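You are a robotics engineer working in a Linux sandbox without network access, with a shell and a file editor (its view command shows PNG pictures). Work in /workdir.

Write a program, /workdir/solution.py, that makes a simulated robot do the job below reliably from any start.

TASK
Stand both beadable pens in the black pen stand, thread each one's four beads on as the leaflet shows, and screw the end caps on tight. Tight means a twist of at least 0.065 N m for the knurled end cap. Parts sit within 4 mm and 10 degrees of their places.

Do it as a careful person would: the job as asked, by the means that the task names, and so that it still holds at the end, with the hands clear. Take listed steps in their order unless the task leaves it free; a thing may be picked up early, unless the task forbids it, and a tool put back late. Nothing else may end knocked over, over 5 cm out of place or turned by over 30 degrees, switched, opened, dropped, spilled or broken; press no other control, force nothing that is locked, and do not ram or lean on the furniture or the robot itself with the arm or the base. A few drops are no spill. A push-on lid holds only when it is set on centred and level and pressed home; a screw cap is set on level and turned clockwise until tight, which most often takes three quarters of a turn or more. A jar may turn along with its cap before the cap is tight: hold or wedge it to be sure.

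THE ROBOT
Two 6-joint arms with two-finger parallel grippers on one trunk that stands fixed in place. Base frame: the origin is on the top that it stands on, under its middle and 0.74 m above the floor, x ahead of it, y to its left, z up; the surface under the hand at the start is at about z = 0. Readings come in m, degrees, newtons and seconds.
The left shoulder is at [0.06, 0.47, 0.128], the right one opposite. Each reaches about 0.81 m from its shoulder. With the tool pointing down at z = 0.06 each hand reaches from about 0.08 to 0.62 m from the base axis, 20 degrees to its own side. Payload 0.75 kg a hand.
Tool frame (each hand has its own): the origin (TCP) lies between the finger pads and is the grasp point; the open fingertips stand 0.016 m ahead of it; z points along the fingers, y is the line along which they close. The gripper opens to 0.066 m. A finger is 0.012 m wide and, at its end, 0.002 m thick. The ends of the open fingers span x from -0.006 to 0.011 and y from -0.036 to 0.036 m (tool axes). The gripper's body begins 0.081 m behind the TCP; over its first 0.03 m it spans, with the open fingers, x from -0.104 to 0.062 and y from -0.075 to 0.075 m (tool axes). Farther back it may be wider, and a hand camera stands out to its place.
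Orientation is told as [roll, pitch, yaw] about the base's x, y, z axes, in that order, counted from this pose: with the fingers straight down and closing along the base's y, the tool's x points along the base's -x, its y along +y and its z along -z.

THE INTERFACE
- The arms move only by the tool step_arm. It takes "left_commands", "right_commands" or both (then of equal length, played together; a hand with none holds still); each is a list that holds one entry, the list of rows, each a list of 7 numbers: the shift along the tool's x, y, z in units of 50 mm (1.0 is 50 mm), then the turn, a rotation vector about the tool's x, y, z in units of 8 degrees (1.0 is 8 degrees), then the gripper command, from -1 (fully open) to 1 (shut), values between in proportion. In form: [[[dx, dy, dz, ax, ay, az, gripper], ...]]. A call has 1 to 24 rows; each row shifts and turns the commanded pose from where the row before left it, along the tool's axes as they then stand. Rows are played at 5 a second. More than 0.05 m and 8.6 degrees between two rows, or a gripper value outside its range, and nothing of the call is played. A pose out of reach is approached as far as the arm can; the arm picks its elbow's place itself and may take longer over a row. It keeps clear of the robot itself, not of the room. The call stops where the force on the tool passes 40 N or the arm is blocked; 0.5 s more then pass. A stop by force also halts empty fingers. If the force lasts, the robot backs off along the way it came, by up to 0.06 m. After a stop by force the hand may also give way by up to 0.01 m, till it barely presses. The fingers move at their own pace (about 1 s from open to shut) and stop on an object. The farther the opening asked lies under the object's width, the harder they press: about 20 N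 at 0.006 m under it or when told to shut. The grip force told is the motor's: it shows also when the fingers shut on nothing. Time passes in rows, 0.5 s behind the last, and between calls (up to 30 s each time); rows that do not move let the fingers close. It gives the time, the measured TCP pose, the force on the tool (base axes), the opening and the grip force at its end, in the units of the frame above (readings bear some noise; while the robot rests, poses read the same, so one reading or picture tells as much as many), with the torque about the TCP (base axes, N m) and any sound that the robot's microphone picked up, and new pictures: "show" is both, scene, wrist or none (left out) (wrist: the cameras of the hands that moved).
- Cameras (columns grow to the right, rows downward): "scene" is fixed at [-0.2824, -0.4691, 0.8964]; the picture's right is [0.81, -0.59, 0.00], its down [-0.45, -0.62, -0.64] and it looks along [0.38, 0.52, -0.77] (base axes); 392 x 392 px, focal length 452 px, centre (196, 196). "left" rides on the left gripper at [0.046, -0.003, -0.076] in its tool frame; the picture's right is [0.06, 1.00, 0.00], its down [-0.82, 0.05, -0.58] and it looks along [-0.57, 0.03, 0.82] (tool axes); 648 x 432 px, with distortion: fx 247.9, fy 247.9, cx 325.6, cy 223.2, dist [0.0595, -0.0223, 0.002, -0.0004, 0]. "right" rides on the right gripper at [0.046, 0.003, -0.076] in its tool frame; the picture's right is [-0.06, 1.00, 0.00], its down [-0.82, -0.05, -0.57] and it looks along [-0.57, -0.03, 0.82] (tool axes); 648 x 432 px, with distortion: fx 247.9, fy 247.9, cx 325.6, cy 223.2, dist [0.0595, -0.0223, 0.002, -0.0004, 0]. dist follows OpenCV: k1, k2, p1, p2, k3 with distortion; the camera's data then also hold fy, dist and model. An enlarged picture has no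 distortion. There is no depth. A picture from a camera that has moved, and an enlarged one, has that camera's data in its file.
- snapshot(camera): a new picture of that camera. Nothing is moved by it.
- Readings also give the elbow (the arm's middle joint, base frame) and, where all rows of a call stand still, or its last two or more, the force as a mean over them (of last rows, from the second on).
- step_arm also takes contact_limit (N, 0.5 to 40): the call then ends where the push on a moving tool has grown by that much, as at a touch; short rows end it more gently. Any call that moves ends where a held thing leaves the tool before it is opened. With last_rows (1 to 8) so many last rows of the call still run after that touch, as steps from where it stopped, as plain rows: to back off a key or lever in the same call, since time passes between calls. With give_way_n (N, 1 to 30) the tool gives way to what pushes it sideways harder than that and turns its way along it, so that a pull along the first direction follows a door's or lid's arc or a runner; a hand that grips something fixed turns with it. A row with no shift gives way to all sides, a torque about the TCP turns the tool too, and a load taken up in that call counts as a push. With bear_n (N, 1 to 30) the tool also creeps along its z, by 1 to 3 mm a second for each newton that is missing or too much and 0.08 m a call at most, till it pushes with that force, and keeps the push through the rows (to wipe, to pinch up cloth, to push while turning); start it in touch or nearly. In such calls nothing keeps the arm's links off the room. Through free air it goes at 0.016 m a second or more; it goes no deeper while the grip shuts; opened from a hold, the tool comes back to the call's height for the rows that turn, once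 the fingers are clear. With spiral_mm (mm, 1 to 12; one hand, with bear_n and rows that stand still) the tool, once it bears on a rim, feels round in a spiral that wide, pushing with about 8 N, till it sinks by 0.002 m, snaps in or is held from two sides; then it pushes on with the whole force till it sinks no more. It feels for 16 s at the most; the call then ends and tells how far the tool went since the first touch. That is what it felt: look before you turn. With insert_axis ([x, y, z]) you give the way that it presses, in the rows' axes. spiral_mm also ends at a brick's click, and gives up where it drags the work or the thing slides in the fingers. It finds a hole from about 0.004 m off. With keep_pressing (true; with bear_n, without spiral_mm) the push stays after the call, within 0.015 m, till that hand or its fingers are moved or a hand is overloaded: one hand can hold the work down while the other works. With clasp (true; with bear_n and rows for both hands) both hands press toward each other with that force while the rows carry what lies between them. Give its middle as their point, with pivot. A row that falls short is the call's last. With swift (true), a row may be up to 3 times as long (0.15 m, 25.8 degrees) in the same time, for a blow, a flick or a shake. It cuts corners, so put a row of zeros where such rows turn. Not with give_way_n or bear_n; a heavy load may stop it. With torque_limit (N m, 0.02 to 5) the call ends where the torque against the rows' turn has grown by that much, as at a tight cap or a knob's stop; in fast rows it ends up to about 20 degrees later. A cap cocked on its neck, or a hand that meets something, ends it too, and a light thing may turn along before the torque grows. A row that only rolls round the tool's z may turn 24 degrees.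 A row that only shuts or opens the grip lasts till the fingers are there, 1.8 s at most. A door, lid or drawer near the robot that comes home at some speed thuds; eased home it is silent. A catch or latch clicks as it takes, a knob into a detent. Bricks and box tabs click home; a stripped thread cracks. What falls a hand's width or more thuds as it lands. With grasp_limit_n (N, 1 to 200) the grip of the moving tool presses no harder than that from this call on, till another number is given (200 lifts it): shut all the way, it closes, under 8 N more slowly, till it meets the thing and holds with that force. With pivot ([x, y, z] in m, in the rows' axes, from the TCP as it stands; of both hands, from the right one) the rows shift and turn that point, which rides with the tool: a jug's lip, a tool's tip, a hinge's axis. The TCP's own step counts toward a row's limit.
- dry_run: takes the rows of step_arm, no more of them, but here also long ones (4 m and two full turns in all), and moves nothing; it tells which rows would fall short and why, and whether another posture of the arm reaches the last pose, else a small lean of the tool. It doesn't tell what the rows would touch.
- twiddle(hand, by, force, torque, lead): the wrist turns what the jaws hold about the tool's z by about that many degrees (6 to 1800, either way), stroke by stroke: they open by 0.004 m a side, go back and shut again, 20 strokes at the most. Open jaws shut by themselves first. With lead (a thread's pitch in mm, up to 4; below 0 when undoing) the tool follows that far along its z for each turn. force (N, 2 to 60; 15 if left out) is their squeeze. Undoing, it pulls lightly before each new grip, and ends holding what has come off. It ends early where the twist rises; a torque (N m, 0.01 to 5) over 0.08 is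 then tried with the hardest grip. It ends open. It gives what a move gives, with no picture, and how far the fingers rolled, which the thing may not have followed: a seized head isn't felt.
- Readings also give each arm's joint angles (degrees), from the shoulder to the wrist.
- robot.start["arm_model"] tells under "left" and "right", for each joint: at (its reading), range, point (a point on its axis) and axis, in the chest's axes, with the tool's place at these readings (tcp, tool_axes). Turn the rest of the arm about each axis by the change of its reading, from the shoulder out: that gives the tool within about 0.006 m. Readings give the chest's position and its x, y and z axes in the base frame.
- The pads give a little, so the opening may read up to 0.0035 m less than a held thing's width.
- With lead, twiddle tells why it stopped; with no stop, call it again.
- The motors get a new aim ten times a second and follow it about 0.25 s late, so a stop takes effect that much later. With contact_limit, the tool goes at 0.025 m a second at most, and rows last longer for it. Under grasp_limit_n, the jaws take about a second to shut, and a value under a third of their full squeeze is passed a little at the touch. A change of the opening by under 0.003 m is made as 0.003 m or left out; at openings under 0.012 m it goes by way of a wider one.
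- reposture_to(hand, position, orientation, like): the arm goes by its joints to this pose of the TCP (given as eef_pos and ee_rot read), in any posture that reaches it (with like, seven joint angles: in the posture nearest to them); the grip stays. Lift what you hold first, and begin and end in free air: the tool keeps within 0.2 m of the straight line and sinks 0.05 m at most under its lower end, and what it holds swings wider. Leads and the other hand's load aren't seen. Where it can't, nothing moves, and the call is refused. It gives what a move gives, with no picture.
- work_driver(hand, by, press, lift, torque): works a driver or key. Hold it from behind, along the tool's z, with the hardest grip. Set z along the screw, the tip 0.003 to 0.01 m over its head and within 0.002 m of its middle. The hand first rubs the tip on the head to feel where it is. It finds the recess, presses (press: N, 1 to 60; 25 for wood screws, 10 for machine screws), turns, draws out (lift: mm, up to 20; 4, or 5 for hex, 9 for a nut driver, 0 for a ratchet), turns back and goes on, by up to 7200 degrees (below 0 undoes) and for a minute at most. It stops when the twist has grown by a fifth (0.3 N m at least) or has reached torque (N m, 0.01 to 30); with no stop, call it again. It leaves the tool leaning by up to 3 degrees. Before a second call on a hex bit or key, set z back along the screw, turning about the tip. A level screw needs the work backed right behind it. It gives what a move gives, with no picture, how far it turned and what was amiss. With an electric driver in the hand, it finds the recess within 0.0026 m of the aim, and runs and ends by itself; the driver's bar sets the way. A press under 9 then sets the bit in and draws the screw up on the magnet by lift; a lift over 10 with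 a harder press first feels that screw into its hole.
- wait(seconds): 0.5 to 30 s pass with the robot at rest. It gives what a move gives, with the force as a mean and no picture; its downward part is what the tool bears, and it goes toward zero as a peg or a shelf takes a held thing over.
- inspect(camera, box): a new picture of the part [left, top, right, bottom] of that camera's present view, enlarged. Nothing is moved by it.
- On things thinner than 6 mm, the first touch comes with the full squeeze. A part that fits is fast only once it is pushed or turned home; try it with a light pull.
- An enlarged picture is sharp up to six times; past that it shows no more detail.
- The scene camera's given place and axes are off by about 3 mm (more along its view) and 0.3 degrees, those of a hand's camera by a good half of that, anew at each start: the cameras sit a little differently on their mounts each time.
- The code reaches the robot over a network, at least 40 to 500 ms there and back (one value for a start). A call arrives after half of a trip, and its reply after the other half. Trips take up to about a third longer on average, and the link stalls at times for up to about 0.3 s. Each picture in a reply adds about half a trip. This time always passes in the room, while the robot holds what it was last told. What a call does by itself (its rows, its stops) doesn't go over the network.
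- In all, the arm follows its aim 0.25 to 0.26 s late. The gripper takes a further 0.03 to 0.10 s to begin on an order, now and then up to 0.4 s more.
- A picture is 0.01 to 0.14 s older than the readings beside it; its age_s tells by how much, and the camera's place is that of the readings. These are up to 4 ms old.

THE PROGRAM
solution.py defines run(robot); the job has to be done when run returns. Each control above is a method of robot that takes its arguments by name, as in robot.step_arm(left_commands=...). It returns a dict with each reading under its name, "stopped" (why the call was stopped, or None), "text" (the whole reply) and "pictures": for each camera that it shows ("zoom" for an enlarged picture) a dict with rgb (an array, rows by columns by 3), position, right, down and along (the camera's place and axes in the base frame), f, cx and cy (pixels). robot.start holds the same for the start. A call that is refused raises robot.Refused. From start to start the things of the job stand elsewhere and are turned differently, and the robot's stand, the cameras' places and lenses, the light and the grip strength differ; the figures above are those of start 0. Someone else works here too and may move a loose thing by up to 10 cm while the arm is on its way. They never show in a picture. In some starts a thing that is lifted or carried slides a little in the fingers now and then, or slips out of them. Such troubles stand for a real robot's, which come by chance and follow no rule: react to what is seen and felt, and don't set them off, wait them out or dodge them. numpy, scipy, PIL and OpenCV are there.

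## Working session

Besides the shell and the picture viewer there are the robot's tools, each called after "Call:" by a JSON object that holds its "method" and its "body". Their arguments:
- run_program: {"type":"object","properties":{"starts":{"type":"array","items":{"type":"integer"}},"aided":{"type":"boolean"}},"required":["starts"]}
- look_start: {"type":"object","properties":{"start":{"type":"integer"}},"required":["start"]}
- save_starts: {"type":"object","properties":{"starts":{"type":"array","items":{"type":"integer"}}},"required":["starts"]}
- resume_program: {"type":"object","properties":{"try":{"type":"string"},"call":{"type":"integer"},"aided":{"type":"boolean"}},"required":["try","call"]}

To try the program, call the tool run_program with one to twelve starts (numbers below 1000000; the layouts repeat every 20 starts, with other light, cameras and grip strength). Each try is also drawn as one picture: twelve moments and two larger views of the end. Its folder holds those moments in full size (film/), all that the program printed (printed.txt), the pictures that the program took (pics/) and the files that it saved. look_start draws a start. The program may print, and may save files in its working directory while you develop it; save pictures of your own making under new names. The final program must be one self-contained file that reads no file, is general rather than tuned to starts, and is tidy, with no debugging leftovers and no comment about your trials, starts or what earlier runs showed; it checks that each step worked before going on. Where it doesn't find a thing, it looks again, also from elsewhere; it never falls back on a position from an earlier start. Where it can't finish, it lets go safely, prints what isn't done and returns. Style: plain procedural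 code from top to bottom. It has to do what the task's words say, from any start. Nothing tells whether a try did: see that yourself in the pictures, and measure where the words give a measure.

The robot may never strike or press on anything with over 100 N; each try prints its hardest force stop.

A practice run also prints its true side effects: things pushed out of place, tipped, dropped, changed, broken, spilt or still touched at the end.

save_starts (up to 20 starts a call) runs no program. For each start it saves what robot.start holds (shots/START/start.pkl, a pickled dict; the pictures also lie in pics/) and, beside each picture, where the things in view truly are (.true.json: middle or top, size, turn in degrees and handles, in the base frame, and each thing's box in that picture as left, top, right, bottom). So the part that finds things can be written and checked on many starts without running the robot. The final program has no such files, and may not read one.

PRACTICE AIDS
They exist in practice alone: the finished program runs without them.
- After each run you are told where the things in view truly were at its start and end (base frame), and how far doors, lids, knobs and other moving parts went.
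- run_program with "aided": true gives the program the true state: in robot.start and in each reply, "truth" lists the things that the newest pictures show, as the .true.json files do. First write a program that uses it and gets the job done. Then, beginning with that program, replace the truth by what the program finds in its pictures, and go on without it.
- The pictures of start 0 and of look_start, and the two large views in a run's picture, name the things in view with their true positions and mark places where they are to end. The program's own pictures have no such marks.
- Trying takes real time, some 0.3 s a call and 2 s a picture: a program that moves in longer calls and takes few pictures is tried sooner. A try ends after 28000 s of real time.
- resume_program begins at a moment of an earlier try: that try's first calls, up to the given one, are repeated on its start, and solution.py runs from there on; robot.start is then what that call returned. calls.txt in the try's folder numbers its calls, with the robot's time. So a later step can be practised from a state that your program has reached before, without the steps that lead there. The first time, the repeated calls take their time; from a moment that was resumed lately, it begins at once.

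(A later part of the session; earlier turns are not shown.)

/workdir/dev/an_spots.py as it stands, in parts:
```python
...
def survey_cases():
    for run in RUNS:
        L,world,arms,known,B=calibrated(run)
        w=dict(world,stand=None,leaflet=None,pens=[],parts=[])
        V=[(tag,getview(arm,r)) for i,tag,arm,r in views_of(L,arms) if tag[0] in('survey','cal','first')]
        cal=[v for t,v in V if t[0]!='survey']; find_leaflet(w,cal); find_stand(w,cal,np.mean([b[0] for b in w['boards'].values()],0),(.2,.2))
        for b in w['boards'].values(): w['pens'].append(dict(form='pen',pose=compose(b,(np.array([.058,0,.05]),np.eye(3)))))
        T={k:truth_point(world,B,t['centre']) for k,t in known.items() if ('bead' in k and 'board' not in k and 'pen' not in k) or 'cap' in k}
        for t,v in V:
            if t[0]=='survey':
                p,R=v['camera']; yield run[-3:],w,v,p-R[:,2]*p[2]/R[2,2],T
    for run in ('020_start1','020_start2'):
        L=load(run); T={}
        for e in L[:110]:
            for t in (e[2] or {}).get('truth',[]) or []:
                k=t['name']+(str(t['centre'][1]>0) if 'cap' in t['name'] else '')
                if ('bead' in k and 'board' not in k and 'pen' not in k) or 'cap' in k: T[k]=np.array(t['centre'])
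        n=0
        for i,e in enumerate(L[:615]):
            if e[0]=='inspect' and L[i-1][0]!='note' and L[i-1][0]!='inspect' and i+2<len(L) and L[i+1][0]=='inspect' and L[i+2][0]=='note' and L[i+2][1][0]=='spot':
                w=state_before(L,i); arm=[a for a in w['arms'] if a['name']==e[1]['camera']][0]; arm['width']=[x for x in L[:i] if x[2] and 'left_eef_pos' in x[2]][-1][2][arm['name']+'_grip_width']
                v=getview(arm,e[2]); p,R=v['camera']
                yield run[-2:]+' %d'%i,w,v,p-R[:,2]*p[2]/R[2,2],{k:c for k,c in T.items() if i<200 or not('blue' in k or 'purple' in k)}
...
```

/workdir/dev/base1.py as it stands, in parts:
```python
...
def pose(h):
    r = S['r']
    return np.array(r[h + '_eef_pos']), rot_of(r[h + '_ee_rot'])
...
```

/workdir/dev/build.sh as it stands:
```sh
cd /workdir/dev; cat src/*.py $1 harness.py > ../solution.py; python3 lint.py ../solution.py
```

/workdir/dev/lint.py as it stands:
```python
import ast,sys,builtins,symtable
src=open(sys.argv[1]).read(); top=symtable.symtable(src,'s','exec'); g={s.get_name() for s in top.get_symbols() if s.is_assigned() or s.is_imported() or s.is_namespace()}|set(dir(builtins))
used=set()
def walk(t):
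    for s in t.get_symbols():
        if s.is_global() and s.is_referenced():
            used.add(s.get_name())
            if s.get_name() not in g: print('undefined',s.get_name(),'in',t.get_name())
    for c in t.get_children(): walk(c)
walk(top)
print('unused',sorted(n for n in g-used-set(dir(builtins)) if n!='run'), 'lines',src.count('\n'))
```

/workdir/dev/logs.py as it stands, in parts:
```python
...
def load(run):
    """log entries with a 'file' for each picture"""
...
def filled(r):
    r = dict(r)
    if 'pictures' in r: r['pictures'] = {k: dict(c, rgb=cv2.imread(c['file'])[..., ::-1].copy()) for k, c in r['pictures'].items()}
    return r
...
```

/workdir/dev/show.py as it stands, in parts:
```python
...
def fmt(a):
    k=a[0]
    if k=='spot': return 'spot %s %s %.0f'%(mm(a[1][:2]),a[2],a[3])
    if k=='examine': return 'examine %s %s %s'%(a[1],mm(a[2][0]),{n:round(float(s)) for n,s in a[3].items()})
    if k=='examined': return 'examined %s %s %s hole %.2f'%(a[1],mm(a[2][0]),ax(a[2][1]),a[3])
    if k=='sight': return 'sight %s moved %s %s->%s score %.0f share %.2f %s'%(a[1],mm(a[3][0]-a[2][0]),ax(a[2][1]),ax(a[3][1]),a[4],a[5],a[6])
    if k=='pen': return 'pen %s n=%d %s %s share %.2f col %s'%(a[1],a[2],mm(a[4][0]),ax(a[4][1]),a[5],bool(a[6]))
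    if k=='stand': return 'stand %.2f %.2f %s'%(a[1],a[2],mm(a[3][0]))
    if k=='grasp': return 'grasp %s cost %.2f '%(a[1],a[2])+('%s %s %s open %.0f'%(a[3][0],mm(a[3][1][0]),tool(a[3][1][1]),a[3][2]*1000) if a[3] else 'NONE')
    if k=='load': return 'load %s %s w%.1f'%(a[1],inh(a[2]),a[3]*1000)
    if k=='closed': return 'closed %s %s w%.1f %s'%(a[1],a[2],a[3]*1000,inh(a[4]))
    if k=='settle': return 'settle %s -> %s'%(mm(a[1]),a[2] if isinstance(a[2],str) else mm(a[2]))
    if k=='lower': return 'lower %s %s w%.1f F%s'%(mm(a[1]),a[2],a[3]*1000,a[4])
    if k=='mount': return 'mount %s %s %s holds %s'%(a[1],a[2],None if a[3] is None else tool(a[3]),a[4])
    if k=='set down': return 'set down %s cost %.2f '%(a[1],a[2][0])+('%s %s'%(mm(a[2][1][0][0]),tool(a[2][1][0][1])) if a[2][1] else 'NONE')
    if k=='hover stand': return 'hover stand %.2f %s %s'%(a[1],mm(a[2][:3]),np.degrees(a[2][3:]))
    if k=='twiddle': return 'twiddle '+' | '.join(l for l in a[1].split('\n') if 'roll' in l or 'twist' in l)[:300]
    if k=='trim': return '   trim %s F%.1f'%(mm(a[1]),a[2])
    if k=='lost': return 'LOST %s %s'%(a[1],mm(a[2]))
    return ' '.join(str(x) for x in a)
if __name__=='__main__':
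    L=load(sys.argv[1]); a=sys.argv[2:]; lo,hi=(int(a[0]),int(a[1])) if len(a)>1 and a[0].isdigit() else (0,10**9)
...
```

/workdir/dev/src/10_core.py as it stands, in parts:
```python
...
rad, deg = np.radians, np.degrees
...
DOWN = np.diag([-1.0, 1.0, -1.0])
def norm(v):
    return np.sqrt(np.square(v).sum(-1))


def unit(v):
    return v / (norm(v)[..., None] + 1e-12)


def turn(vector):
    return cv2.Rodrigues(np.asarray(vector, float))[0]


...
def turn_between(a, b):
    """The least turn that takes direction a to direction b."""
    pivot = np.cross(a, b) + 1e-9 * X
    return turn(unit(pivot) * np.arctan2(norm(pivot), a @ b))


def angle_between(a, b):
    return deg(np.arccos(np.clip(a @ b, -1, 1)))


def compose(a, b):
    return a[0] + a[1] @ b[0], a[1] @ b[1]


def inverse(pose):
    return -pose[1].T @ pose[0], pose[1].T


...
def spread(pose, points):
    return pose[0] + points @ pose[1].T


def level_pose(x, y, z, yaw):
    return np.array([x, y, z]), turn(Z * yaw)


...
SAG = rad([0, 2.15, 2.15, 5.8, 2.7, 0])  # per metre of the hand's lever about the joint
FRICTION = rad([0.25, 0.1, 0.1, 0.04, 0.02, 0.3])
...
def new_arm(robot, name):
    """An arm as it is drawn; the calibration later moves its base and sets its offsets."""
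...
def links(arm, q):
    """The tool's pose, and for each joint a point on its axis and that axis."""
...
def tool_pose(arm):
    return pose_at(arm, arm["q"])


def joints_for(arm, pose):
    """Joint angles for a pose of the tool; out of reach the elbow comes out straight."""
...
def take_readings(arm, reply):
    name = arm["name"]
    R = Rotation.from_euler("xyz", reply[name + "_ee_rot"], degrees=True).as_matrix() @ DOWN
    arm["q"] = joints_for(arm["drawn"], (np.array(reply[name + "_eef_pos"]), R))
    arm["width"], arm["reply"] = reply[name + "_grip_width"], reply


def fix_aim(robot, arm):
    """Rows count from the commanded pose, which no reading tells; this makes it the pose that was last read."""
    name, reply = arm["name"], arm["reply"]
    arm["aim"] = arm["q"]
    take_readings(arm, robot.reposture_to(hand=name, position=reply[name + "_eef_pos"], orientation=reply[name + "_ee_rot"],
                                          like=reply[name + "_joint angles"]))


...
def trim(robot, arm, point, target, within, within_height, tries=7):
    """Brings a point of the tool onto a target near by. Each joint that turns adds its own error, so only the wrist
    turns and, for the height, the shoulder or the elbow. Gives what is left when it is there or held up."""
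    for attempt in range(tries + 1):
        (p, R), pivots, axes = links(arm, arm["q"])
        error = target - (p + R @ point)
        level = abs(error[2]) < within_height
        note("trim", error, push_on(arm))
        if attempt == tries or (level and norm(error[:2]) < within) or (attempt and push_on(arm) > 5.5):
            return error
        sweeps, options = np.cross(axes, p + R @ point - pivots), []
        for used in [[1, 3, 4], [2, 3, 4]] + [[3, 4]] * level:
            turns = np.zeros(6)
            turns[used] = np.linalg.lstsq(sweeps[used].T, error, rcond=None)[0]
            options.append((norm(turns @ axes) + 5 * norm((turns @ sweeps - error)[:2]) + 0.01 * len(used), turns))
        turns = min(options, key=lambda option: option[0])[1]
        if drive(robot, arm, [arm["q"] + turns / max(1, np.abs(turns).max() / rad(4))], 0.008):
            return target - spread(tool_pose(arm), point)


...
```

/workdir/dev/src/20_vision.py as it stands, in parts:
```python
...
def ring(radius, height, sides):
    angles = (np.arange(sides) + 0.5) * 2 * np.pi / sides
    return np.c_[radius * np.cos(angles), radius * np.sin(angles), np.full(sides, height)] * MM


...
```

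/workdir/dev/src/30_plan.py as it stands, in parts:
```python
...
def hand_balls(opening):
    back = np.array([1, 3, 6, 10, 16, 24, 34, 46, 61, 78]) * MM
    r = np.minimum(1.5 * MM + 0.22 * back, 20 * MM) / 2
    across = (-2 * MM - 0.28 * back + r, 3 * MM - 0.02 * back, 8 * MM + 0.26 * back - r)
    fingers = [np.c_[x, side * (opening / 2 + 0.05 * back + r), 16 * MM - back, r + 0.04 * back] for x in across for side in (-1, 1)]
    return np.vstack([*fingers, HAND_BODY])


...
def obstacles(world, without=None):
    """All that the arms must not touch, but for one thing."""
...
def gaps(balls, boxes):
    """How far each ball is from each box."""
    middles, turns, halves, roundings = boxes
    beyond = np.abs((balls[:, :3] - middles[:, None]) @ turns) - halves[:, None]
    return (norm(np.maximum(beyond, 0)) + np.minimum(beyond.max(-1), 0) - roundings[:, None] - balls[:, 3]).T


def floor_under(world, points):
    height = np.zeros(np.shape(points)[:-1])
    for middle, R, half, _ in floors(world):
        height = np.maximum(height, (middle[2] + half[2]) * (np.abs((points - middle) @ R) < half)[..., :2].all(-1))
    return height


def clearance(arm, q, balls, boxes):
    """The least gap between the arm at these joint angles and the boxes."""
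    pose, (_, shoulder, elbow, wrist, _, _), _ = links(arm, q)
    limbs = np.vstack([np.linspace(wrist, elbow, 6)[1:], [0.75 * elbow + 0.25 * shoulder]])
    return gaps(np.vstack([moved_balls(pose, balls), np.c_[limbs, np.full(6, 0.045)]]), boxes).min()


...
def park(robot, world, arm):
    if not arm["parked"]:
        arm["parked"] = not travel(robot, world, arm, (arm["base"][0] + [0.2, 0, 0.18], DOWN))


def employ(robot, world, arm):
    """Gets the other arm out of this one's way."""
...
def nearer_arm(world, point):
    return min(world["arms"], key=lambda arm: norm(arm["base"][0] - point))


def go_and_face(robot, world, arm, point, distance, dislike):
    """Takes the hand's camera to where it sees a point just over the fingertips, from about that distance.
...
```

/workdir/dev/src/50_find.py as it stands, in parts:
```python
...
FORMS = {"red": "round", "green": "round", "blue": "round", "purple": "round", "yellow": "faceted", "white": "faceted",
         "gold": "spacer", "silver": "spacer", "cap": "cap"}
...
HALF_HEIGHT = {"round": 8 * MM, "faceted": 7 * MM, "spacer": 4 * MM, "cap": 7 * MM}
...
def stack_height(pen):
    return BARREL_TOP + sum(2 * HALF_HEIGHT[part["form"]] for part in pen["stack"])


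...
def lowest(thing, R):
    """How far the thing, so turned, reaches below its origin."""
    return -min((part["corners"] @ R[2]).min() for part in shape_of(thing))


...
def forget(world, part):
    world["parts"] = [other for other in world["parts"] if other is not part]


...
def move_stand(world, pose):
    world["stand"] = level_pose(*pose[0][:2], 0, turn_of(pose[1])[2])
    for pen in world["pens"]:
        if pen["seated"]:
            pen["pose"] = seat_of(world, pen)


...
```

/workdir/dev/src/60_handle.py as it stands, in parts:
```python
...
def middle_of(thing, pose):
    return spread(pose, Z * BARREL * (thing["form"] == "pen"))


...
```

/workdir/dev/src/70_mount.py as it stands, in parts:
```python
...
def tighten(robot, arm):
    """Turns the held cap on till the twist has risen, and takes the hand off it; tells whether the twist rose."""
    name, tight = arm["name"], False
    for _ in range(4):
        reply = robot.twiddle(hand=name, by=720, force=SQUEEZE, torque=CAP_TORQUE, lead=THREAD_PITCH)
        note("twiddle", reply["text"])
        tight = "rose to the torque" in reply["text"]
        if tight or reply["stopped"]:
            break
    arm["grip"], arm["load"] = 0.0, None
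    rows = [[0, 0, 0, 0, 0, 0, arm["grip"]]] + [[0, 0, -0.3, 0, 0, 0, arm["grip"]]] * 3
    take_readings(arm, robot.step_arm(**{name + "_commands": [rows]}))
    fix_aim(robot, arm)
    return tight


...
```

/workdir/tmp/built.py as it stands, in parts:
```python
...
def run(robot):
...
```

```bash
cd /workdir/dev; sed -i 's/level = abs(error\[2\]) < within_height/level = bool(abs(error[2]) < within_height)/' src/10_core.py; cat > mock.py <<'EOF'
"""Kinematic mock with oracle vision: mock.py first last [v]"""
import lib, time, copy
from lib import *
import show
START=filled(load('020_start1')[0][2])
NOTES=[]; VERBOSE=len(sys.argv)>3
def note(*a):
    if a[0]=='world': S['world']=a[1]; return
    NOTES.append(a)
    if VERBOSE and a[0] not in('trim','lower'): print('  ',show.fmt(a))
S={}
def layout(rng):
    bx,by=rng.choice([.1,.15,.2,.25,.3]),rng.choice([.085,.135,.185])
    boards={'left':level_pose(bx,by,0,0),'right':level_pose(bx,by-.38,0,0)}
    yaw=rad(rng.uniform(-22,22))
    stand=level_pose(np.clip(bx+rng.uniform(-.01,.05),.12,.30),by-.19+rng.uniform(-.015,.015),0,yaw)
    leaf=level_pose(bx+rng.uniform(.2,.24),by-.19+rng.uniform(-.12,.12),0,rad(rng.uniform(-10,10)))
    w=dict(boards=boards,stand=stand,leaflet=leaf,arms=S['arms'],parts=[],pens=[dict(name=n,form='pen',stack=[],upright=True,pose=compose(boards[s],(np.array([.058,0,.05]),np.eye(3)))) for n,s in(('pink','left'),('teal','right'))])
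    for side,names in(('left','red blue yellow gold cap'),('right','green purple white silver cap')):
        for n in names.split():
            while True:
                p=boards[side][0]+[rng.uniform(-.12,.13),rng.uniform(-.11,.11),0]; p[2]=floor_under(w,p)
                f=FORMS[n]; t=0 if rng.random()<.55 else {'round':rng.uniform(35,90),'faceted':rng.choice([49,90]),'spacer':rng.choice([30,90]),'cap':rng.choice([90,90,180])}[f]
                R=turn(Z*rng.uniform(0,7))@turn(Y*rad(t)); part=dict(name=n,form=f)
                lev=all(floor_under(w,p+o)==p[2] for o in ring(8,0,8)); p[2]+=lowest(part,R)
                g=gaps(np.r_[p,.009][None],obstacles(w))[0,3:].min()
                if lev and p[2]<.03 and g>.001: break
            w['parts'].append(dict(part,pose=(p,R)))
    return w
class Robot:
    class Refused(Exception): pass
    def __init__(s,rng):
        s.start=START; s.rng=rng; s.arms={n:new_arm(s,n) for n in('left','right')}; S['arms']=list(s.arms.values()); s.clock=0; s.calls=0; s.worst=(1,None)
        for a in s.arms.values(): a['cmd']=tool_pose(a); a['held']=None
        s.w=layout(rng)
    def reply(s,text=''):
        r={'stopped':None,'text':text,'clock':s.clock}; s.calls+=1
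        for n,a in s.arms.items():
            p,R=tool_pose(a); r.update({n+'_eef_pos':list(p),n+'_ee_rot':list(Rotation.from_matrix(R@DOWN).as_euler('xyz',degrees=True)),n+'_grip_width':a['width'],n+'_force':[0,0,0],n+'_joint angles':[0]*7})
            if a['held']: a['held']['pose']=compose((p,R),a['in'])
        return r
    def reposture_to(s,hand,**k): a=s.arms[hand]; a['cmd']=tool_pose(a); return s.reply()
    def wait(s,seconds): return s.reply()
    def twiddle(s,hand,**k): s.release(s.arms[hand]); s.arms[hand]['cmd']=tool_pose(s.arms[hand]); return s.reply('rose to the torque')
    def release(s,a):
        t=a['held']; a['held']=None
        if not t: return
        p,R=t['pose']; tilt=angle_between(R[:,2],Z)
        if t['form']=='pen':
            for h in(.04,-.04):
                seat=compose(s.w['stand'],(np.array([0,h,.048]),np.eye(3)))
                if norm((p-seat[0])[:2])<.006 and tilt<10: t['pose']=seat; return
            tilt=95
        for pen in s.w['pens']:
            if t['form']!='pen' and norm((p-pen['pose'][0])[:2])<.004 and p[2]>.1:
                if min(tilt,180-tilt)>10: print('  tilted on rod',t['name'],tilt)
                t['pose']=spread(pen['pose'],Z*(stack_height(pen)+HALF_HEIGHT[t['form']])),np.eye(3); pen['stack'].append(t); s.w['parts']=[x for x in s.w['parts'] if x is not t]; return
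        f=t['form']; low=min(tilt,180-tilt)
        new={'round':0 if low<28 else low,'faceted':0 if low<35 else 49 if low<70 else 90,'spacer':0 if low<58 else 90,'cap':0 if low<43 else 90,'pen':85}[f]
        new=new if tilt<90 else 180-new
        R=turn(Z*np.arctan2(R[1,2],R[0,2]))@turn(Y*rad(new)); t['upright']=False
        t['pose']=np.r_[p[:2],floor_under(s.w,p)+lowest(t,R)],R; s.staged=getattr(s,'staged',[])+[t['name']]
    def step_arm(s,grasp_limit_n=None,**k):
        (key,(rows,)),=k.items(); a=s.arms[key.split('_')[0]]
        assert 1<=len(rows)<=24
        for r in rows:
            assert norm(np.array(r[:3]))<=1.0001 and norm(np.array(r[3:6]))*8<=8.6 and -1<=r[6]<=1,r
            a['cmd']=compose(a['cmd'],(np.array(r[:3])*.05,turn(rad(8)*np.array(r[3:6])))); s.clock+=.2
            aim=joints_for(a,a['cmd']); (_,R),piv,axs=links(a,aim); sag=SAG*np.cross(axs,piv[5]+.1*R[:,2]-piv)[:,2]; band=FRICTION+.55*np.abs(sag)
            rest=aim-sag+rad(.15)*s.rng.normal(size=6); a['q']=np.clip(a['q'],rest-band,rest+band)
            if (a['q']<a['limits'][:,0]).any() or (a['q']>a['limits'][:,1]).any(): print('  LIMIT',a['name'],deg(a['q']))
            if a['held']: a['held']['pose']=compose(tool_pose(a),a['in'])
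            near=[t for t in s.w['parts']+s.w['pens'] if t is not a['held'] and norm(t['pose'][0]-tool_pose(a)[0])>(.03 if t['form']!='pen' else 0) and not(t['form']=='pen' and norm((t['pose'][0]-tool_pose(a)[0])[:2])<.035)]
            c=clearance(a,a['q'],hand_balls(a['width']),obstacles(dict(s.w,parts=[t for t in near if t['form']!='pen'],pens=[t for t in near if t['form']=='pen'])))
            if c<s.worst[0]: s.worst=c,show.fmt(NOTES[-1]) if NOTES else ''
        want=(1-r[6])/2*.066; s.clock+=.6
        if want<.003 and not a['held']:
            tool=tool_pose(a); t=min(s.w['parts']+s.w['pens'],key=lambda t:norm(middle_of(t,t['pose'])-spread(tool,Z*.01)))
            if norm(middle_of(t,t['pose'])-spread(tool,Z*.01))<.011:
                p,R=compose(inverse(tool),t['pose'])
                if t['form']!='round' and abs(R[1,2])<.5: R=turn_between(R[:,2],unit(R[:,2]*[1,0,1]))@R
                a['held']=t; a['in']=p-Y*middle_of(t,(p,R))[1],R
        if want>.003: s.release(a)
        a['width']=.014 if a['held'] else want
        return s.reply()
def near_truth(things,pose,name,within=.008):
    return next((t for t in things if t['name']==name and norm(t['pose'][0]-pose[0])<within),None)
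def calibrate(robot,world):
    world.update(boards=robot.w['boards'],leaflet=robot.w['leaflet'])
    for arm in world['arms']: park(robot,world,arm)
    return [0]
def find_stand(world,*a): move_stand(world,S['robot'].w['stand']); return True
def look(robot,arm,*a): return {'arm':arm,'camera':compose(tool_pose(arm),arm['camera'])}
def past_load(v): return v
def fit(views,shape,guess,*a): return guess,1,None
def survey(robot,world,centre,lean):
    arm=employ(robot,world,nearer_arm(world,centre))
    if not go_and_face(robot,world,arm,centre,0.32,lambda way,q:4*norm(way-unit(Z+lean))): print('  no survey view',centre); return
    for t in robot.w['parts']:
        if np.abs(t['pose'][0]-centre).max()<.16 and all(norm(p['pose'][0]-t['pose'][0])>.013 for p in world['parts']): world['parts'].append(dict(name=t['name'],form=t['form'],pose=t['pose'],sure=False))
def examine(robot,world,part):
    arm=employ(robot,world,nearer_arm(world,part['pose'][0])); t=near_truth(robot.w['parts'],part['pose'],part['name'])
    if not go_and_face(robot,world,arm,part['pose'][0],0.16,lambda way,q:4*(1-abs(way@part['pose'][1][:,2]))): print('  no examine view',part['pose'][0]); t=None
    if t:
        part.update(pose=t['pose'],sure=True); note('examined',part['name'],part['pose'],0)
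        f=abs(unit(look(robot,arm)['camera'][0]-t['pose'][0])@t['pose'][1][:,2])
        if f<.55 and t['form'] in('cap','spacer'): print('  poor facing %.2f'%f,t['name'],t['pose'][0])
    else: forget(world,part)
def sight_part(view,part,pose,spread):
    w=S['robot'].w; t=near_truth(w['parts']+w['pens'][0]['stack']+w['pens'][1]['stack'],pose,part['name'])
    return t and (t['pose'][0],t['pose'][1] if t['pose'][1][:,2]@pose[1][:,2]>0 else t['pose'][1]@DOWN)
def sight_pen(views,pen,pose,*a):
    t=near_truth(S['robot'].w['pens'],pose,pen['name'],.012); return (t['pose'],1) if t and views else (pose,0)
def locate_pen(robot,world,pen,near):
    t=[t for t in robot.w['pens'] if t['name']==pen['name']][0]; pen.update(pose=t['pose'],upright=t['upright'],sure=True); return pen
for n in 'note calibrate find_stand look past_load fit survey examine sight_part sight_pen locate_pen'.split(): setattr(lib,n,globals()[n])
if __name__=='__main__':
  for seed in range(int(sys.argv[1]),int(sys.argv[2])):
    NOTES.clear(); t0=time.process_time(); S['robot']=r=Robot(np.random.default_rng(seed))
    print('seed',seed,r.w['boards']['left'][0],end=' '); run(r)
    print('   t %.0f calls %d cpu %.0f'%(r.clock,r.calls,time.process_time()-t0),'picks',sum(n[0]=='grasp' for n in NOTES),'staged',getattr(r,'staged',[]),'worst %.1f'%(r.worst[0]*1000),r.worst[1][:50],flush=True)
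EOF
export OPENBLAS_NUM_THREADS=1; timeout 500 python3 mock.py 0 6
```

```text
seed 0 [0.3  0.14 0.  ] Both pens are beaded and their caps are tight.
   t 457 calls 339 cpu 9 picks 14 staged ['green', 'cap'] worst -1.3    trim (-0.1 2.2 -12.0) F0.0
seed 1 [0.2  0.14 0.  ]   poor facing 0.48 cap [0.1  0.   0.01]
Both pens are beaded and their caps are tight.
   t 480 calls 340 cpu 10 picks 14 staged ['cap', 'cap'] worst -0.6    trim (0.2 0.7 1.0) F0.0
seed 2 [0.3  0.09 0.  ] Both pens are beaded and their caps are tight.
   t 449 calls 324 cpu 8 picks 13 staged ['cap'] worst -0.9    trim (4.7 3.7 -10.6) F0.0
seed 3 [0.3  0.09 0.  ] Both pens are beaded and their caps are tight.
   t 504 calls 356 cpu 11 picks 16 staged ['blue', 'cap', 'cap', 'cap'] worst -2.5    trim (0.2 0.2 -11.3) F0.0
seed 4 [0.25 0.18 0.  ] Both pens are beaded and their caps are tight.
   t 453 calls 332 cpu 10 picks 13 staged ['cap'] worst -0.3    trim (0.2 -0.4 1.1) F0.0
seed 5 [0.25 0.18 0.  ] Both pens are beaded and their caps are tight.
   t 443 calls 325 cpu 8 picks 14 staged ['cap', 'cap'] worst -0.3    trim (0.1 1.0 -0.0) F0.0
```

```bash
cd /workdir/dev; export OPENBLAS_NUM_THREADS=1; (timeout 550 python3 mock.py 6 30 > ../tmp/a.txt 2>&1 &) ; timeout 550 python3 mock.py 30 54 > ../tmp/b.txt 2>&1; sleep 15; cat ../tmp/a.txt ../tmp/b.txt | sed 's/Both pens are beaded and their caps are tight./OK/' | tr '\n' ' ' | sed 's/seed/\nseed/g' | cut -c1-230
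```

```text
seed 6 [0.2  0.14 0.  ]   poor facing 0.53 cap [ 0.08 -0.18  0.01] OK    t 500 calls 364 cpu 12 picks 16 staged ['purple', 'cap', 'cap', 'cap'] worst 0.2    trim (0.9 0.5 -10.5) F0.0 
seed 7 [0.3  0.14 0.  ]   poor facing 0.52 cap [ 0.18 -0.    0.01] OK    t 489 calls 350 cpu 12 picks 15 staged ['purple', 'cap', 'cap'] worst -1.0    trim (0.6 -0.3 0.6) F0.0 
seed 8 [0.25 0.09 0.  ] OK    t 473 calls 323 cpu 11 picks 14 staged ['purple', 'yellow'] worst 0.1    trim (-0.2 -0.1 0.1) F0.0 
seed 9 [0.2  0.18 0.  ] OK    t 513 calls 358 cpu 13 picks 15 staged ['blue', 'gold', 'cap'] worst -1.2    trim (-0.1 -0.2 -1.3) F0.0 
seed 10 [0.25 0.18 0.  ] OK    t 473 calls 333 cpu 13 picks 15 staged ['purple', 'cap', 'cap'] worst -1.2    trim (1.2 0.4 0.8) F0.0 
seed 11 [0.1  0.09 0.  ] Not done: the job stopped at the step 'yellow' for the teal pen.    t 187 calls 130 cpu 23 picks 14 staged [] worst 0.3    trim (-0.5 0.3 0.7) F0.0 
seed 12 [0.25 0.09 0.  ] OK    t 524 calls 371 cpu 11 picks 15 staged ['white', 'cap', 'cap'] worst -3.7    trim (0.9 2.7 -11.5) F0.0 
seed 13 [0.3  0.18 0.  ] OK    t 549 calls 386 cpu 11 picks 17 staged ['blue', 'purple', 'cap', 'cap', 'cap'] worst -1.3    trim (1.4 0.1 -9.4) F0.0 
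seed 14 [0.1  0.18 0.  ] OK    t 485 calls 342 cpu 11 picks 14 staged ['gold', 'cap'] worst 0.1    trim (2.7 -0.5 -11.7) F0.0 
seed 15 [0.3  0.18 0.  ] OK    t 425 calls 306 cpu 8 picks 13 staged ['cap'] worst -0.5    trim (0.4 0.7 0.8) F0.0 
seed 16 [0.2  0.14 0.  ] OK    t 473 calls 338 cpu 11 picks 15 staged ['yellow', 'cap', 'cap'] worst 0.2    trim (0.6 0.4 0.3) F0.0 
seed 17 [0.25 0.18 0.  ] OK    t 542 calls 385 cpu 14 picks 17 staged ['blue', 'gold', 'cap', 'cap', 'cap'] worst -0.8    trim (-1.9 0.8 -10.6) F0.0 
seed 18 [0.3  0.14 0.  ] OK    t 489 calls 343 cpu 11 picks 15 staged ['blue', 'silver', 'cap'] worst -2.0    trim (0.4 -0.5 -12.5) F0.0 
seed 19 [0.2  0.14 0.  ] OK    t 480 calls 338 cpu 12 picks 15 staged ['red', 'cap', 'cap'] worst -18.4 closed green False w14.0 (4.0 -0.2 10.7) lean12 sk 
seed 20 [0.3  0.09 0.  ] OK    t 476 calls 342 cpu 10 picks 15 staged ['yellow', 'white', 'cap'] worst -0.5    trim (1.8 -1.7 1.0) F0.0 
seed 21 [0.15 0.18 0.  ] OK    t 430 calls 312 cpu 10 picks 13 staged ['red'] worst 0.4    trim (0.1 0.0 -14.2) F0.0 
seed 22 [0.25 0.14 0.  ] OK    t 529 calls 375 cpu 12 picks 16 staged ['purple', 'silver', 'red', 'cap'] worst -1.2    trim (0.8 0.1 2.7) F0.0 
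seed 23 [0.1  0.18 0.  ] OK    t 558 calls 386 cpu 18 picks 17 staged ['yellow', 'silver', 'cap', 'cap', 'cap'] worst -0.5    trim (0.0 0.1 0.7) F0.0 
seed 24 [0.15 0.09 0.  ] OK    t 479 calls 330 cpu 10 picks 14 staged ['cap', 'cap'] worst -0.3    trim (-0.3 0.6 0.8) F0.0 
seed 25 [0.2  0.09 0.  ]   poor facing 0.54 cap [ 0.12 -0.02  0.01] OK    t 548 calls 389 cpu 13 picks 17 staged ['green', 'cap', 'cap', 'cap', 'cap'] worst -0.7    trim (-1.6 0.7 -8.4) F0.0 
seed 26 [0.3  0.14 0.  ] OK    t 448 calls 340 cpu 8 picks 15 staged ['green', 'cap', 'cap'] worst -0.6    trim (-1.3 0.8 -12.5) F0.0 
seed 27 [0.1  0.18 0.  ] OK    t 460 calls 329 cpu 10 picks 13 staged ['gold'] worst -1.0    trim (-0.9 -0.1 2.0) F0.0 
seed 28 [0.25 0.18 0.  ] Not done: the job stopped at the step 'cap' for the pink pen.    t 628 calls 483 cpu 17 picks 24 staged ['white', 'cap', 'cap', 'cap', 'cap', 'cap', 'cap', 'cap', 'cap', 'cap', 'cap', 'cap', 'cap'] worst -
seed 29 [0.3  0.09 0.  ] OK    t 407 calls 300 cpu 8 picks 13 staged ['cap'] worst -1.6    trim (-2.2 7.8 -8.9) F0.0 
seed 30 [0.1  0.09 0.  ] Not done: the job stopped at the step 'silver' for the teal pen.    t 304 calls 204 cpu 16 picks 17 staged ['gold'] worst 0.4    trim (-3.4 2.3 -9.5) F0.0 
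seed 31 [0.2  0.18 0.  ] OK    t 457 calls 341 cpu 10 picks 14 staged ['cap', 'cap'] worst -1.4    trim (-0.3 0.7 -9.3) F0.0 
seed 32 [0.3  0.09 0.  ] OK    t 469 calls 331 cpu 9 picks 14 staged ['yellow', 'cap'] worst -9.3    trim (-0.7 -0.1 0.6) F0.0 
seed 33 [0.3  0.14 0.  ] OK    t 476 calls 348 cpu 11 picks 15 staged ['purple', 'cap', 'cap'] worst -0.6    trim (0.7 1.6 -12.7) F0.0 
seed 34 [0.1  0.09 0.  ] OK    t 452 calls 330 cpu 11 picks 13 staged ['green'] worst -6.1 closed white False w14.0 (5.3 -0.6 11.3) lean8 ske 
seed 35 [0.1  0.14 0.  ] OK    t 590 calls 416 cpu 20 picks 18 staged ['blue', 'yellow', 'white', 'red', 'cap', 'cap'] worst -4.8 closed white False w14.0 (3.3 -0.3 10.7) lean29 sk 
seed 36 [0.15 0.09 0.  ] Not done: the job stopped at the step 'gold' for the pink pen.    t 208 calls 143 cpu 35 picks 15 staged [] worst 1.2    trim (0.2 0.1 0.5) F0.0 
seed 37 [0.1  0.18 0.  ] OK    t 497 calls 345 cpu 13 picks 14 staged ['cap', 'cap'] worst -0.4    trim (2.4 -0.3 2.1) F0.0 
seed 38 [0.15 0.14 0.  ] OK    t 468 calls 334 cpu 11 picks 15 staged ['purple', 'silver', 'cap'] worst -5.1 closed white False w14.0 (2.9 0.6 10.5) lean-9 ske 
seed 39 [0.3  0.14 0.  ] OK    t 485 calls 348 cpu 11 picks 15 staged ['cap', 'cap', 'cap'] worst -4.0 closed cap False w14.0 (0.1 -0.5 10.1) lean-175 sk 
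seed 40 [0.2  0.18 0.  ] OK    t 477 calls 347 cpu 12 picks 15 staged ['cap', 'cap', 'cap'] worst -0.7    trim (-3.2 2.1 -12.0) F0.0 
seed 41 [0.25 0.18 0.  ] OK    t 470 calls 337 cpu 9 picks 14 staged ['white', 'cap'] worst -0.5    trim (-1.9 1.6 -10.3) F0.0 
seed 42 [0.1  0.18 0.  ] OK    t 509 calls 357 cpu 15 picks 15 staged ['purple', 'cap', 'cap'] worst 0.0    trim (-5.8 -6.7 -7.9) F0.0 
seed 43 [0.2  0.14 0.  ] OK    t 566 calls 387 cpu 13 picks 16 staged ['gold', 'silver', 'cap', 'cap'] worst -2.5    trim (3.1 1.3 -11.1) F0.0 
seed 44 [0.25 0.09 0.  ]   poor facing 0.54 cap [0.31 0.04 0.01] OK    t 442 calls 314 cpu 8 picks 13 staged ['cap'] worst -0.4    trim (0.6 -0.3 -0.4) F0.0 
seed 45 [0.3  0.14 0.  ] OK    t 442 calls 314 cpu 9 picks 13 staged ['blue'] worst -1.5    trim (0.2 0.5 1.1) F0.0 
seed 46 [0.2  0.18 0.  ] OK    t 449 calls 320 cpu 9 picks 13 staged ['yellow'] worst -1.0    trim (0.1 -0.7 1.3) F0.0 
seed 47 [0.1  0.18 0.  ] OK    t 528 calls 375 cpu 13 picks 16 staged ['yellow', 'white', 'cap', 'cap'] worst -1.2    trim (-0.4 -0.2 -1.7) F0.0 
seed 48 [0.1  0.14 0.  ] OK    t 467 calls 331 cpu 11 picks 14 staged ['cap', 'cap'] worst -0.8    trim (0.4 -0.1 2.6) F0.0 
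seed 49 [0.1  0.14 0.  ] OK    t 452 calls 322 cpu 12 picks 14 staged ['blue', 'cap'] worst -0.1    trim (0.9 -1.2 -10.4) F0.0 
seed 50 [0.25 0.18 0.  ] OK    t 502 calls 354 cpu 13 picks 15 staged ['yellow', 'cap', 'cap'] worst -0.8    trim (0.3 -0.3 -1.2) F0.0 
seed 51 [0.15 0.18 0.  ] OK    t 436 calls 312 cpu 9 picks 13 staged ['cap'] worst -3.2 closed cap False w14.0 (1.0 0.6 10.0) lean0 skew-1 
seed 52 [0.3  0.14 0.  ] OK    t 466 calls 335 cpu 10 picks 15 staged ['silver', 'cap', 'cap'] worst -2.1 closed silver False w14.0 (2.9 -0.4 12.9) lean80 s 
seed 53 [0.25 0.09 0.  ] OK    t 421 calls 315 cpu 9 picks 13 staged ['cap'] worst -1.0    trim (3.3 -0.9 -12.2) F0.0 
```

```bash
cd /workdir/dev; sh build.sh
```

```text
unused [] lines 1628
```

Call:
{"method": "run_program", "body": {"starts": [1,2,3,4], "aided": true}}

```text
start 1: the program ran to its end; ended at 565 s after 456 calls; force stops 0; side effects: none; picture: runs/022_start1/film.png
truly, at the start (base frame, m): black pen stand middle [0.248, -0.017, 0.024], turned 94.0 degrees; pink beadable pen middle [0.258, 0.185, 0.078], turned -90.0 degrees; purple round bead middle [0.156, -0.298, 0.008], turned 25.0 degrees; gold spacer bead middle [0.101, 0.202, 0.004], turned -1.0 degrees; red round bead middle [0.23, 0.237, 0.014], turned -86.0 degrees; teal beadable pen middle [0.258, -0.195, 0.078], turned -90.0 degrees; blue round bead middle [0.185, 0.254, 0.014], turned -121.0 degrees; yellow faceted bead middle [0.141, 0.261, 0.013], turned 75.0 degrees; silver spacer bead middle [0.299, -0.123, 0.004], turned 13.0 degrees; green round bead middle [0.264, -0.257, 0.014], turned 162.0 degrees; knurled end cap middle [0.159, 0.171, 0.013], turned 10.0 degrees; beaded pens leaflet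 middle [0.461, -0.016, 0.133], turned -94.0 degrees; bead board middle [0.2, 0.185, 0.025], turned -90.0 degrees; bead board middle [0.2, -0.195, 0.025], turned -90.0 degrees; pink t-shirt middle [0.462, -0.461, 0.026], its own corners (two of the hem, then the upper outer ends) [[0.48, -0.468, 0.001], [0.446, -0.41, 0.001], [0.424, -0.374, 0.005], [0.529, -0.534, 0.001]], the middle of its top edge [0.461, -0.346, 0.001], 24% lying open
truly, at the end (base frame, m): black pen stand middle [0.248, -0.017, 0.024], turned 94.0 degrees; pink beadable pen middle [0.245, 0.023, 0.076], turned -175.0 degrees; purple round bead middle [0.245, 0.023, 0.089], turned 53.0 degrees; gold spacer bead middle [0.245, 0.022, 0.101], turned -77.0 degrees; white faceted bead middle [0.097, -0.284, 0.008], turned -39.0 degrees; red round bead middle [0.23, 0.238, 0.014], turned -86.0 degrees; teal beadable pen middle [0.251, -0.057, 0.076], turned 4.0 degrees; blue round bead middle [0.25, -0.057, 0.089], turned 27.0 degrees; yellow faceted bead middle [0.251, -0.057, 0.104], turned -84.0 degrees; silver spacer bead middle [0.251, -0.057, 0.115], turned -97.0 degrees; green round bead middle [0.261, -0.26, 0.014], turned 161.0 degrees; knurled end cap middle [0.159, 0.172, 0.013], turned 10.0 degrees; pink t-shirt middle [0.462, -0.461, 0.026], its own corners (two of the hem, then the upper outer ends) [[0.48, -0.468, 0.001], [0.446, -0.41, 0.001], [0.424, -0.374, 0.005], [0.529, -0.534, 0.001]], the middle of its top edge [0.461, -0.346, 0.001], 24% lying open; bead board middle [0.2, 0.186, 0.025], turned -90.0 degrees; bead board middle [0.198, -0.197, 0.025], turned -91.0 degrees
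Not done: the job stopped at the step 'white' for the pink pen.

start 2: the program ran to its end; ended at 1074 s after 718 calls; force stops 0; side effects: none; picture: runs/022_start2/film.png
truly, at the start (base frame, m): black pen stand middle [0.218, -0.021, 0.024], turned -91.0 degrees; pink beadable pen middle [0.258, 0.185, 0.078], turned -90.0 degrees; purple round bead middle [0.14, -0.143, 0.014], turned -90.0 degrees; gold spacer bead middle [0.183, 0.273, 0.004], turned 146.0 degrees; white faceted bead middle [0.244, -0.125, 0.013], turned -125.0 degrees; red round bead middle [0.257, 0.235, 0.014], turned -162.0 degrees; teal beadable pen middle [0.258, -0.195, 0.078], turned -90.0 degrees; blue round bead middle [0.253, 0.096, 0.008], turned -111.0 degrees; yellow faceted bead middle [0.323, 0.184, 0.007], turned 114.0 degrees; silver spacer bead middle [0.25, -0.253, 0.01], turned 79.0 degrees; green round bead middle [0.182, -0.205, 0.014], turned -115.0 degrees; knurled end cap middle [0.226, 0.175, 0.013], turned 100.0 degrees; knurled end cap middle [0.195, -0.264, 0.013], turned 22.0 degrees; beaded pens leaflet middle [0.466, 0.079, 0.133], turned -94.0 degrees; bead board middle [0.2, 0.185, 0.025], turned -90.0 degrees; bead board middle [0.2, -0.195, 0.025], turned -90.0 degrees
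truly, at the end (base frame, m): black pen stand middle [0.219, -0.021, 0.024], turned -91.0 degrees; pink beadable pen middle [0.219, 0.019, 0.076], turned 178.0 degrees; purple round bead middle [0.219, 0.019, 0.089], turned 34.0 degrees; gold spacer bead middle [0.219, 0.019, 0.101], turned 151.0 degrees; white faceted bead middle [0.219, 0.019, 0.112], turned 99.0 degrees; red round bead middle [0.219, 0.019, 0.127], turned -85.0 degrees; teal beadable pen middle [0.218, -0.06, 0.076], turned -91.0 degrees; blue round bead middle [0.219, -0.06, 0.089], turned -140.0 degrees; yellow faceted bead middle [0.218, -0.06, 0.104], turned 161.0 degrees; silver spacer bead middle [0.219, -0.06, 0.115], turned 86.0 degrees; knurled end cap middle [0.219, 0.019, 0.142], turned 48.0 degrees; knurled end cap middle [0.218, -0.06, 0.142], turned 78.0 degrees; pink t-shirt middle [0.462, -0.461, 0.026], its own corners (two of the hem, then the upper outer ends) [[0.48, -0.468, 0.001], [0.446, -0.41, 0.001], [0.424, -0.374, 0.005], [0.529, -0.534, 0.001]], the middle of its top edge [0.462, -0.346, 0.001], 24% lying open; bead board middle [0.199, 0.19, 0.025], turned -89.0 degrees; bead board middle [0.2, -0.197, 0.025], turned -90.0 degrees
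Both pens are beaded and their caps are tight.

start 3: the program ran to its end; ended at 263 s after 145 calls; force stops 0; side effects: none; picture: runs/022_start3/film.png
truly, at the start (base frame, m): black pen stand middle [0.157, -0.042, 0.024], turned -101.0 degrees; pink beadable pen middle [0.208, 0.135, 0.078], turned -90.0 degrees; purple round bead middle [0.15, -0.222, 0.014], turned 45.0 degrees; white faceted bead middle [0.142, -0.317, 0.013], turned 165.0 degrees; teal beadable pen middle [0.208, -0.245, 0.078], turned -90.0 degrees; blue round bead middle [0.104, 0.102, 0.014], turned 31.0 degrees; yellow faceted bead middle [0.227, 0.078, 0.013], turned 121.0 degrees; silver spacer bead middle [0.234, -0.178, 0.01], turned -80.0 degrees; green round bead middle [0.035, -0.191, 0.008], turned -115.0 degrees; knurled end cap middle [0.176, 0.081, 0.013], turned 149.0 degrees; knurled end cap middle [0.137, -0.263, 0.013], turned 96.0 degrees; pink t-shirt middle [0.413, -0.511, 0.026], its own corners (two of the hem, then the upper outer ends) [[0.43, -0.518, 0.001], [0.396, -0.46, 0.001], [0.374, -0.424, 0.006], [0.479, -0.584, 0.001]], the middle of its top edge [0.412, -0.396, 0.005], 24% lying open; beaded pens leaflet middle [0.397, -0.183, 0.133], turned -98.0 degrees; folded teal t-shirt middle [0.346, 0.828, 0.031], turned -89.0 degrees; folded purple t-shirt middle [0.353, 0.829, 0.01], turned -91.0 degrees; bead board middle [0.15, -0.245, 0.025], turned -90.0 degrees
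truly, at the end (base frame, m): black pen stand middle [0.157, -0.042, 0.024], turned -101.0 degrees; pink beadable pen middle [0.164, -0.003, 0.076], turned -11.0 degrees; purple round bead middle [0.15, -0.223, 0.014], turned 45.0 degrees; white faceted bead middle [0.141, -0.318, 0.013], turned 165.0 degrees; teal beadable pen middle [0.012, -0.271, 0.009], turned 73.0 degrees; blue round bead middle [0.104, 0.103, 0.014], turned 32.0 degrees; yellow faceted bead middle [0.227, 0.079, 0.013], turned 121.0 degrees; silver spacer bead middle [0.234, -0.179, 0.01], turned -81.0 degrees; green round bead middle [0.035, -0.191, 0.008], turned -115.0 degrees; knurled end cap middle [0.176, 0.082, 0.013], turned 150.0 degrees; knurled end cap middle [0.136, -0.264, 0.013], turned 96.0 degrees; pink t-shirt middle [0.413, -0.511, 0.026], its own corners (two of the hem, then the upper outer ends) [[0.43, -0.518, 0.001], [0.396, -0.46, 0.001], [0.374, -0.424, 0.006], [0.479, -0.584, 0.001]], the middle of its top edge [0.412, -0.396, 0.005], 24% lying open; bead board middle [0.149, -0.246, 0.025], turned -90.0 degrees; beaded pens leaflet middle [0.397, -0.183, 0.133], turned -98.0 degrees
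Not done: the job stopped at the step 'teal' for the teal pen.

start 4: the program ran to its end; ended at 241 s after 162 calls; force stops 0; side effects: none; picture: runs/022_start4/film.png
truly, at the start (base frame, m): black pen stand middle [0.265, -0.04, 0.024], turned -84.0 degrees; pink beadable pen middle [0.308, 0.135, 0.078], turned -90.0 degrees; purple round bead middle [0.276, -0.216, 0.014], turned 7.0 degrees; gold spacer bead middle [0.344, 0.221, 0.004], turned -157.0 degrees; white faceted bead middle [0.299, -0.305, 0.013], turned -113.0 degrees; red round bead middle [0.292, 0.066, 0.014], turned -163.0 degrees; teal beadable pen middle [0.308, -0.245, 0.078], turned -90.0 degrees; blue round bead middle [0.244, 0.093, 0.014], turned 112.0 degrees; yellow faceted bead middle [0.163, 0.16, 0.013], turned 61.0 degrees; silver spacer bead middle [0.311, -0.198, 0.01], turned -104.0 degrees; green round bead middle [0.255, -0.286, 0.014], turned -68.0 degrees; knurled end cap middle [0.342, 0.043, 0.007], turned -139.0 degrees; knurled end cap middle [0.144, -0.221, 0.007], turned -82.0 degrees; beaded pens leaflet middle [0.505, -0.024, 0.133], turned -83.0 degrees; bead board middle [0.25, 0.135, 0.025], turned -90.0 degrees; bead board middle [0.25, -0.245, 0.025], turned -90.0 degrees
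truly, at the end (base frame, m): black pen stand middle [0.265, -0.04, 0.024], turned -84.0 degrees; pink beadable pen middle [0.261, 0.0, 0.076], turned -173.0 degrees; purple round bead middle [0.276, -0.217, 0.014], turned 7.0 degrees; gold spacer bead middle [0.344, 0.221, 0.004], turned -157.0 degrees; white faceted bead middle [0.299, -0.306, 0.013], turned -113.0 degrees; red round bead middle [0.291, 0.066, 0.014], turned -163.0 degrees; teal beadable pen middle [0.017, -0.115, 0.007], turned -58.0 degrees; blue round bead middle [0.243, 0.093, 0.014], turned 112.0 degrees; yellow faceted bead middle [0.162, 0.16, 0.013], turned 61.0 degrees; silver spacer bead middle [0.311, -0.199, 0.01], turned -105.0 degrees; green round bead middle [0.255, -0.287, 0.014], turned -68.0 degrees; knurled end cap middle [0.342, 0.043, 0.007], turned -139.0 degrees; knurled end cap middle [0.144, -0.221, 0.007], turned -82.0 degrees; pink t-shirt middle [0.512, -0.511, 0.026], its own corners (two of the hem, then the upper outer ends) [[0.53, -0.518, 0.001], [0.496, -0.46, 0.001], [0.474, -0.424, 0.005], [0.579, -0.584, 0.001]], the middle of its top edge [0.511, -0.396, 0.001], 24% lying open; bead board middle [0.25, -0.246, 0.025], turned -90.0 degrees; bead board middle [0.249, 0.135, 0.025], turned -90.0 degrees
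Not done: the job stopped at the step 'teal' for the teal pen.
```

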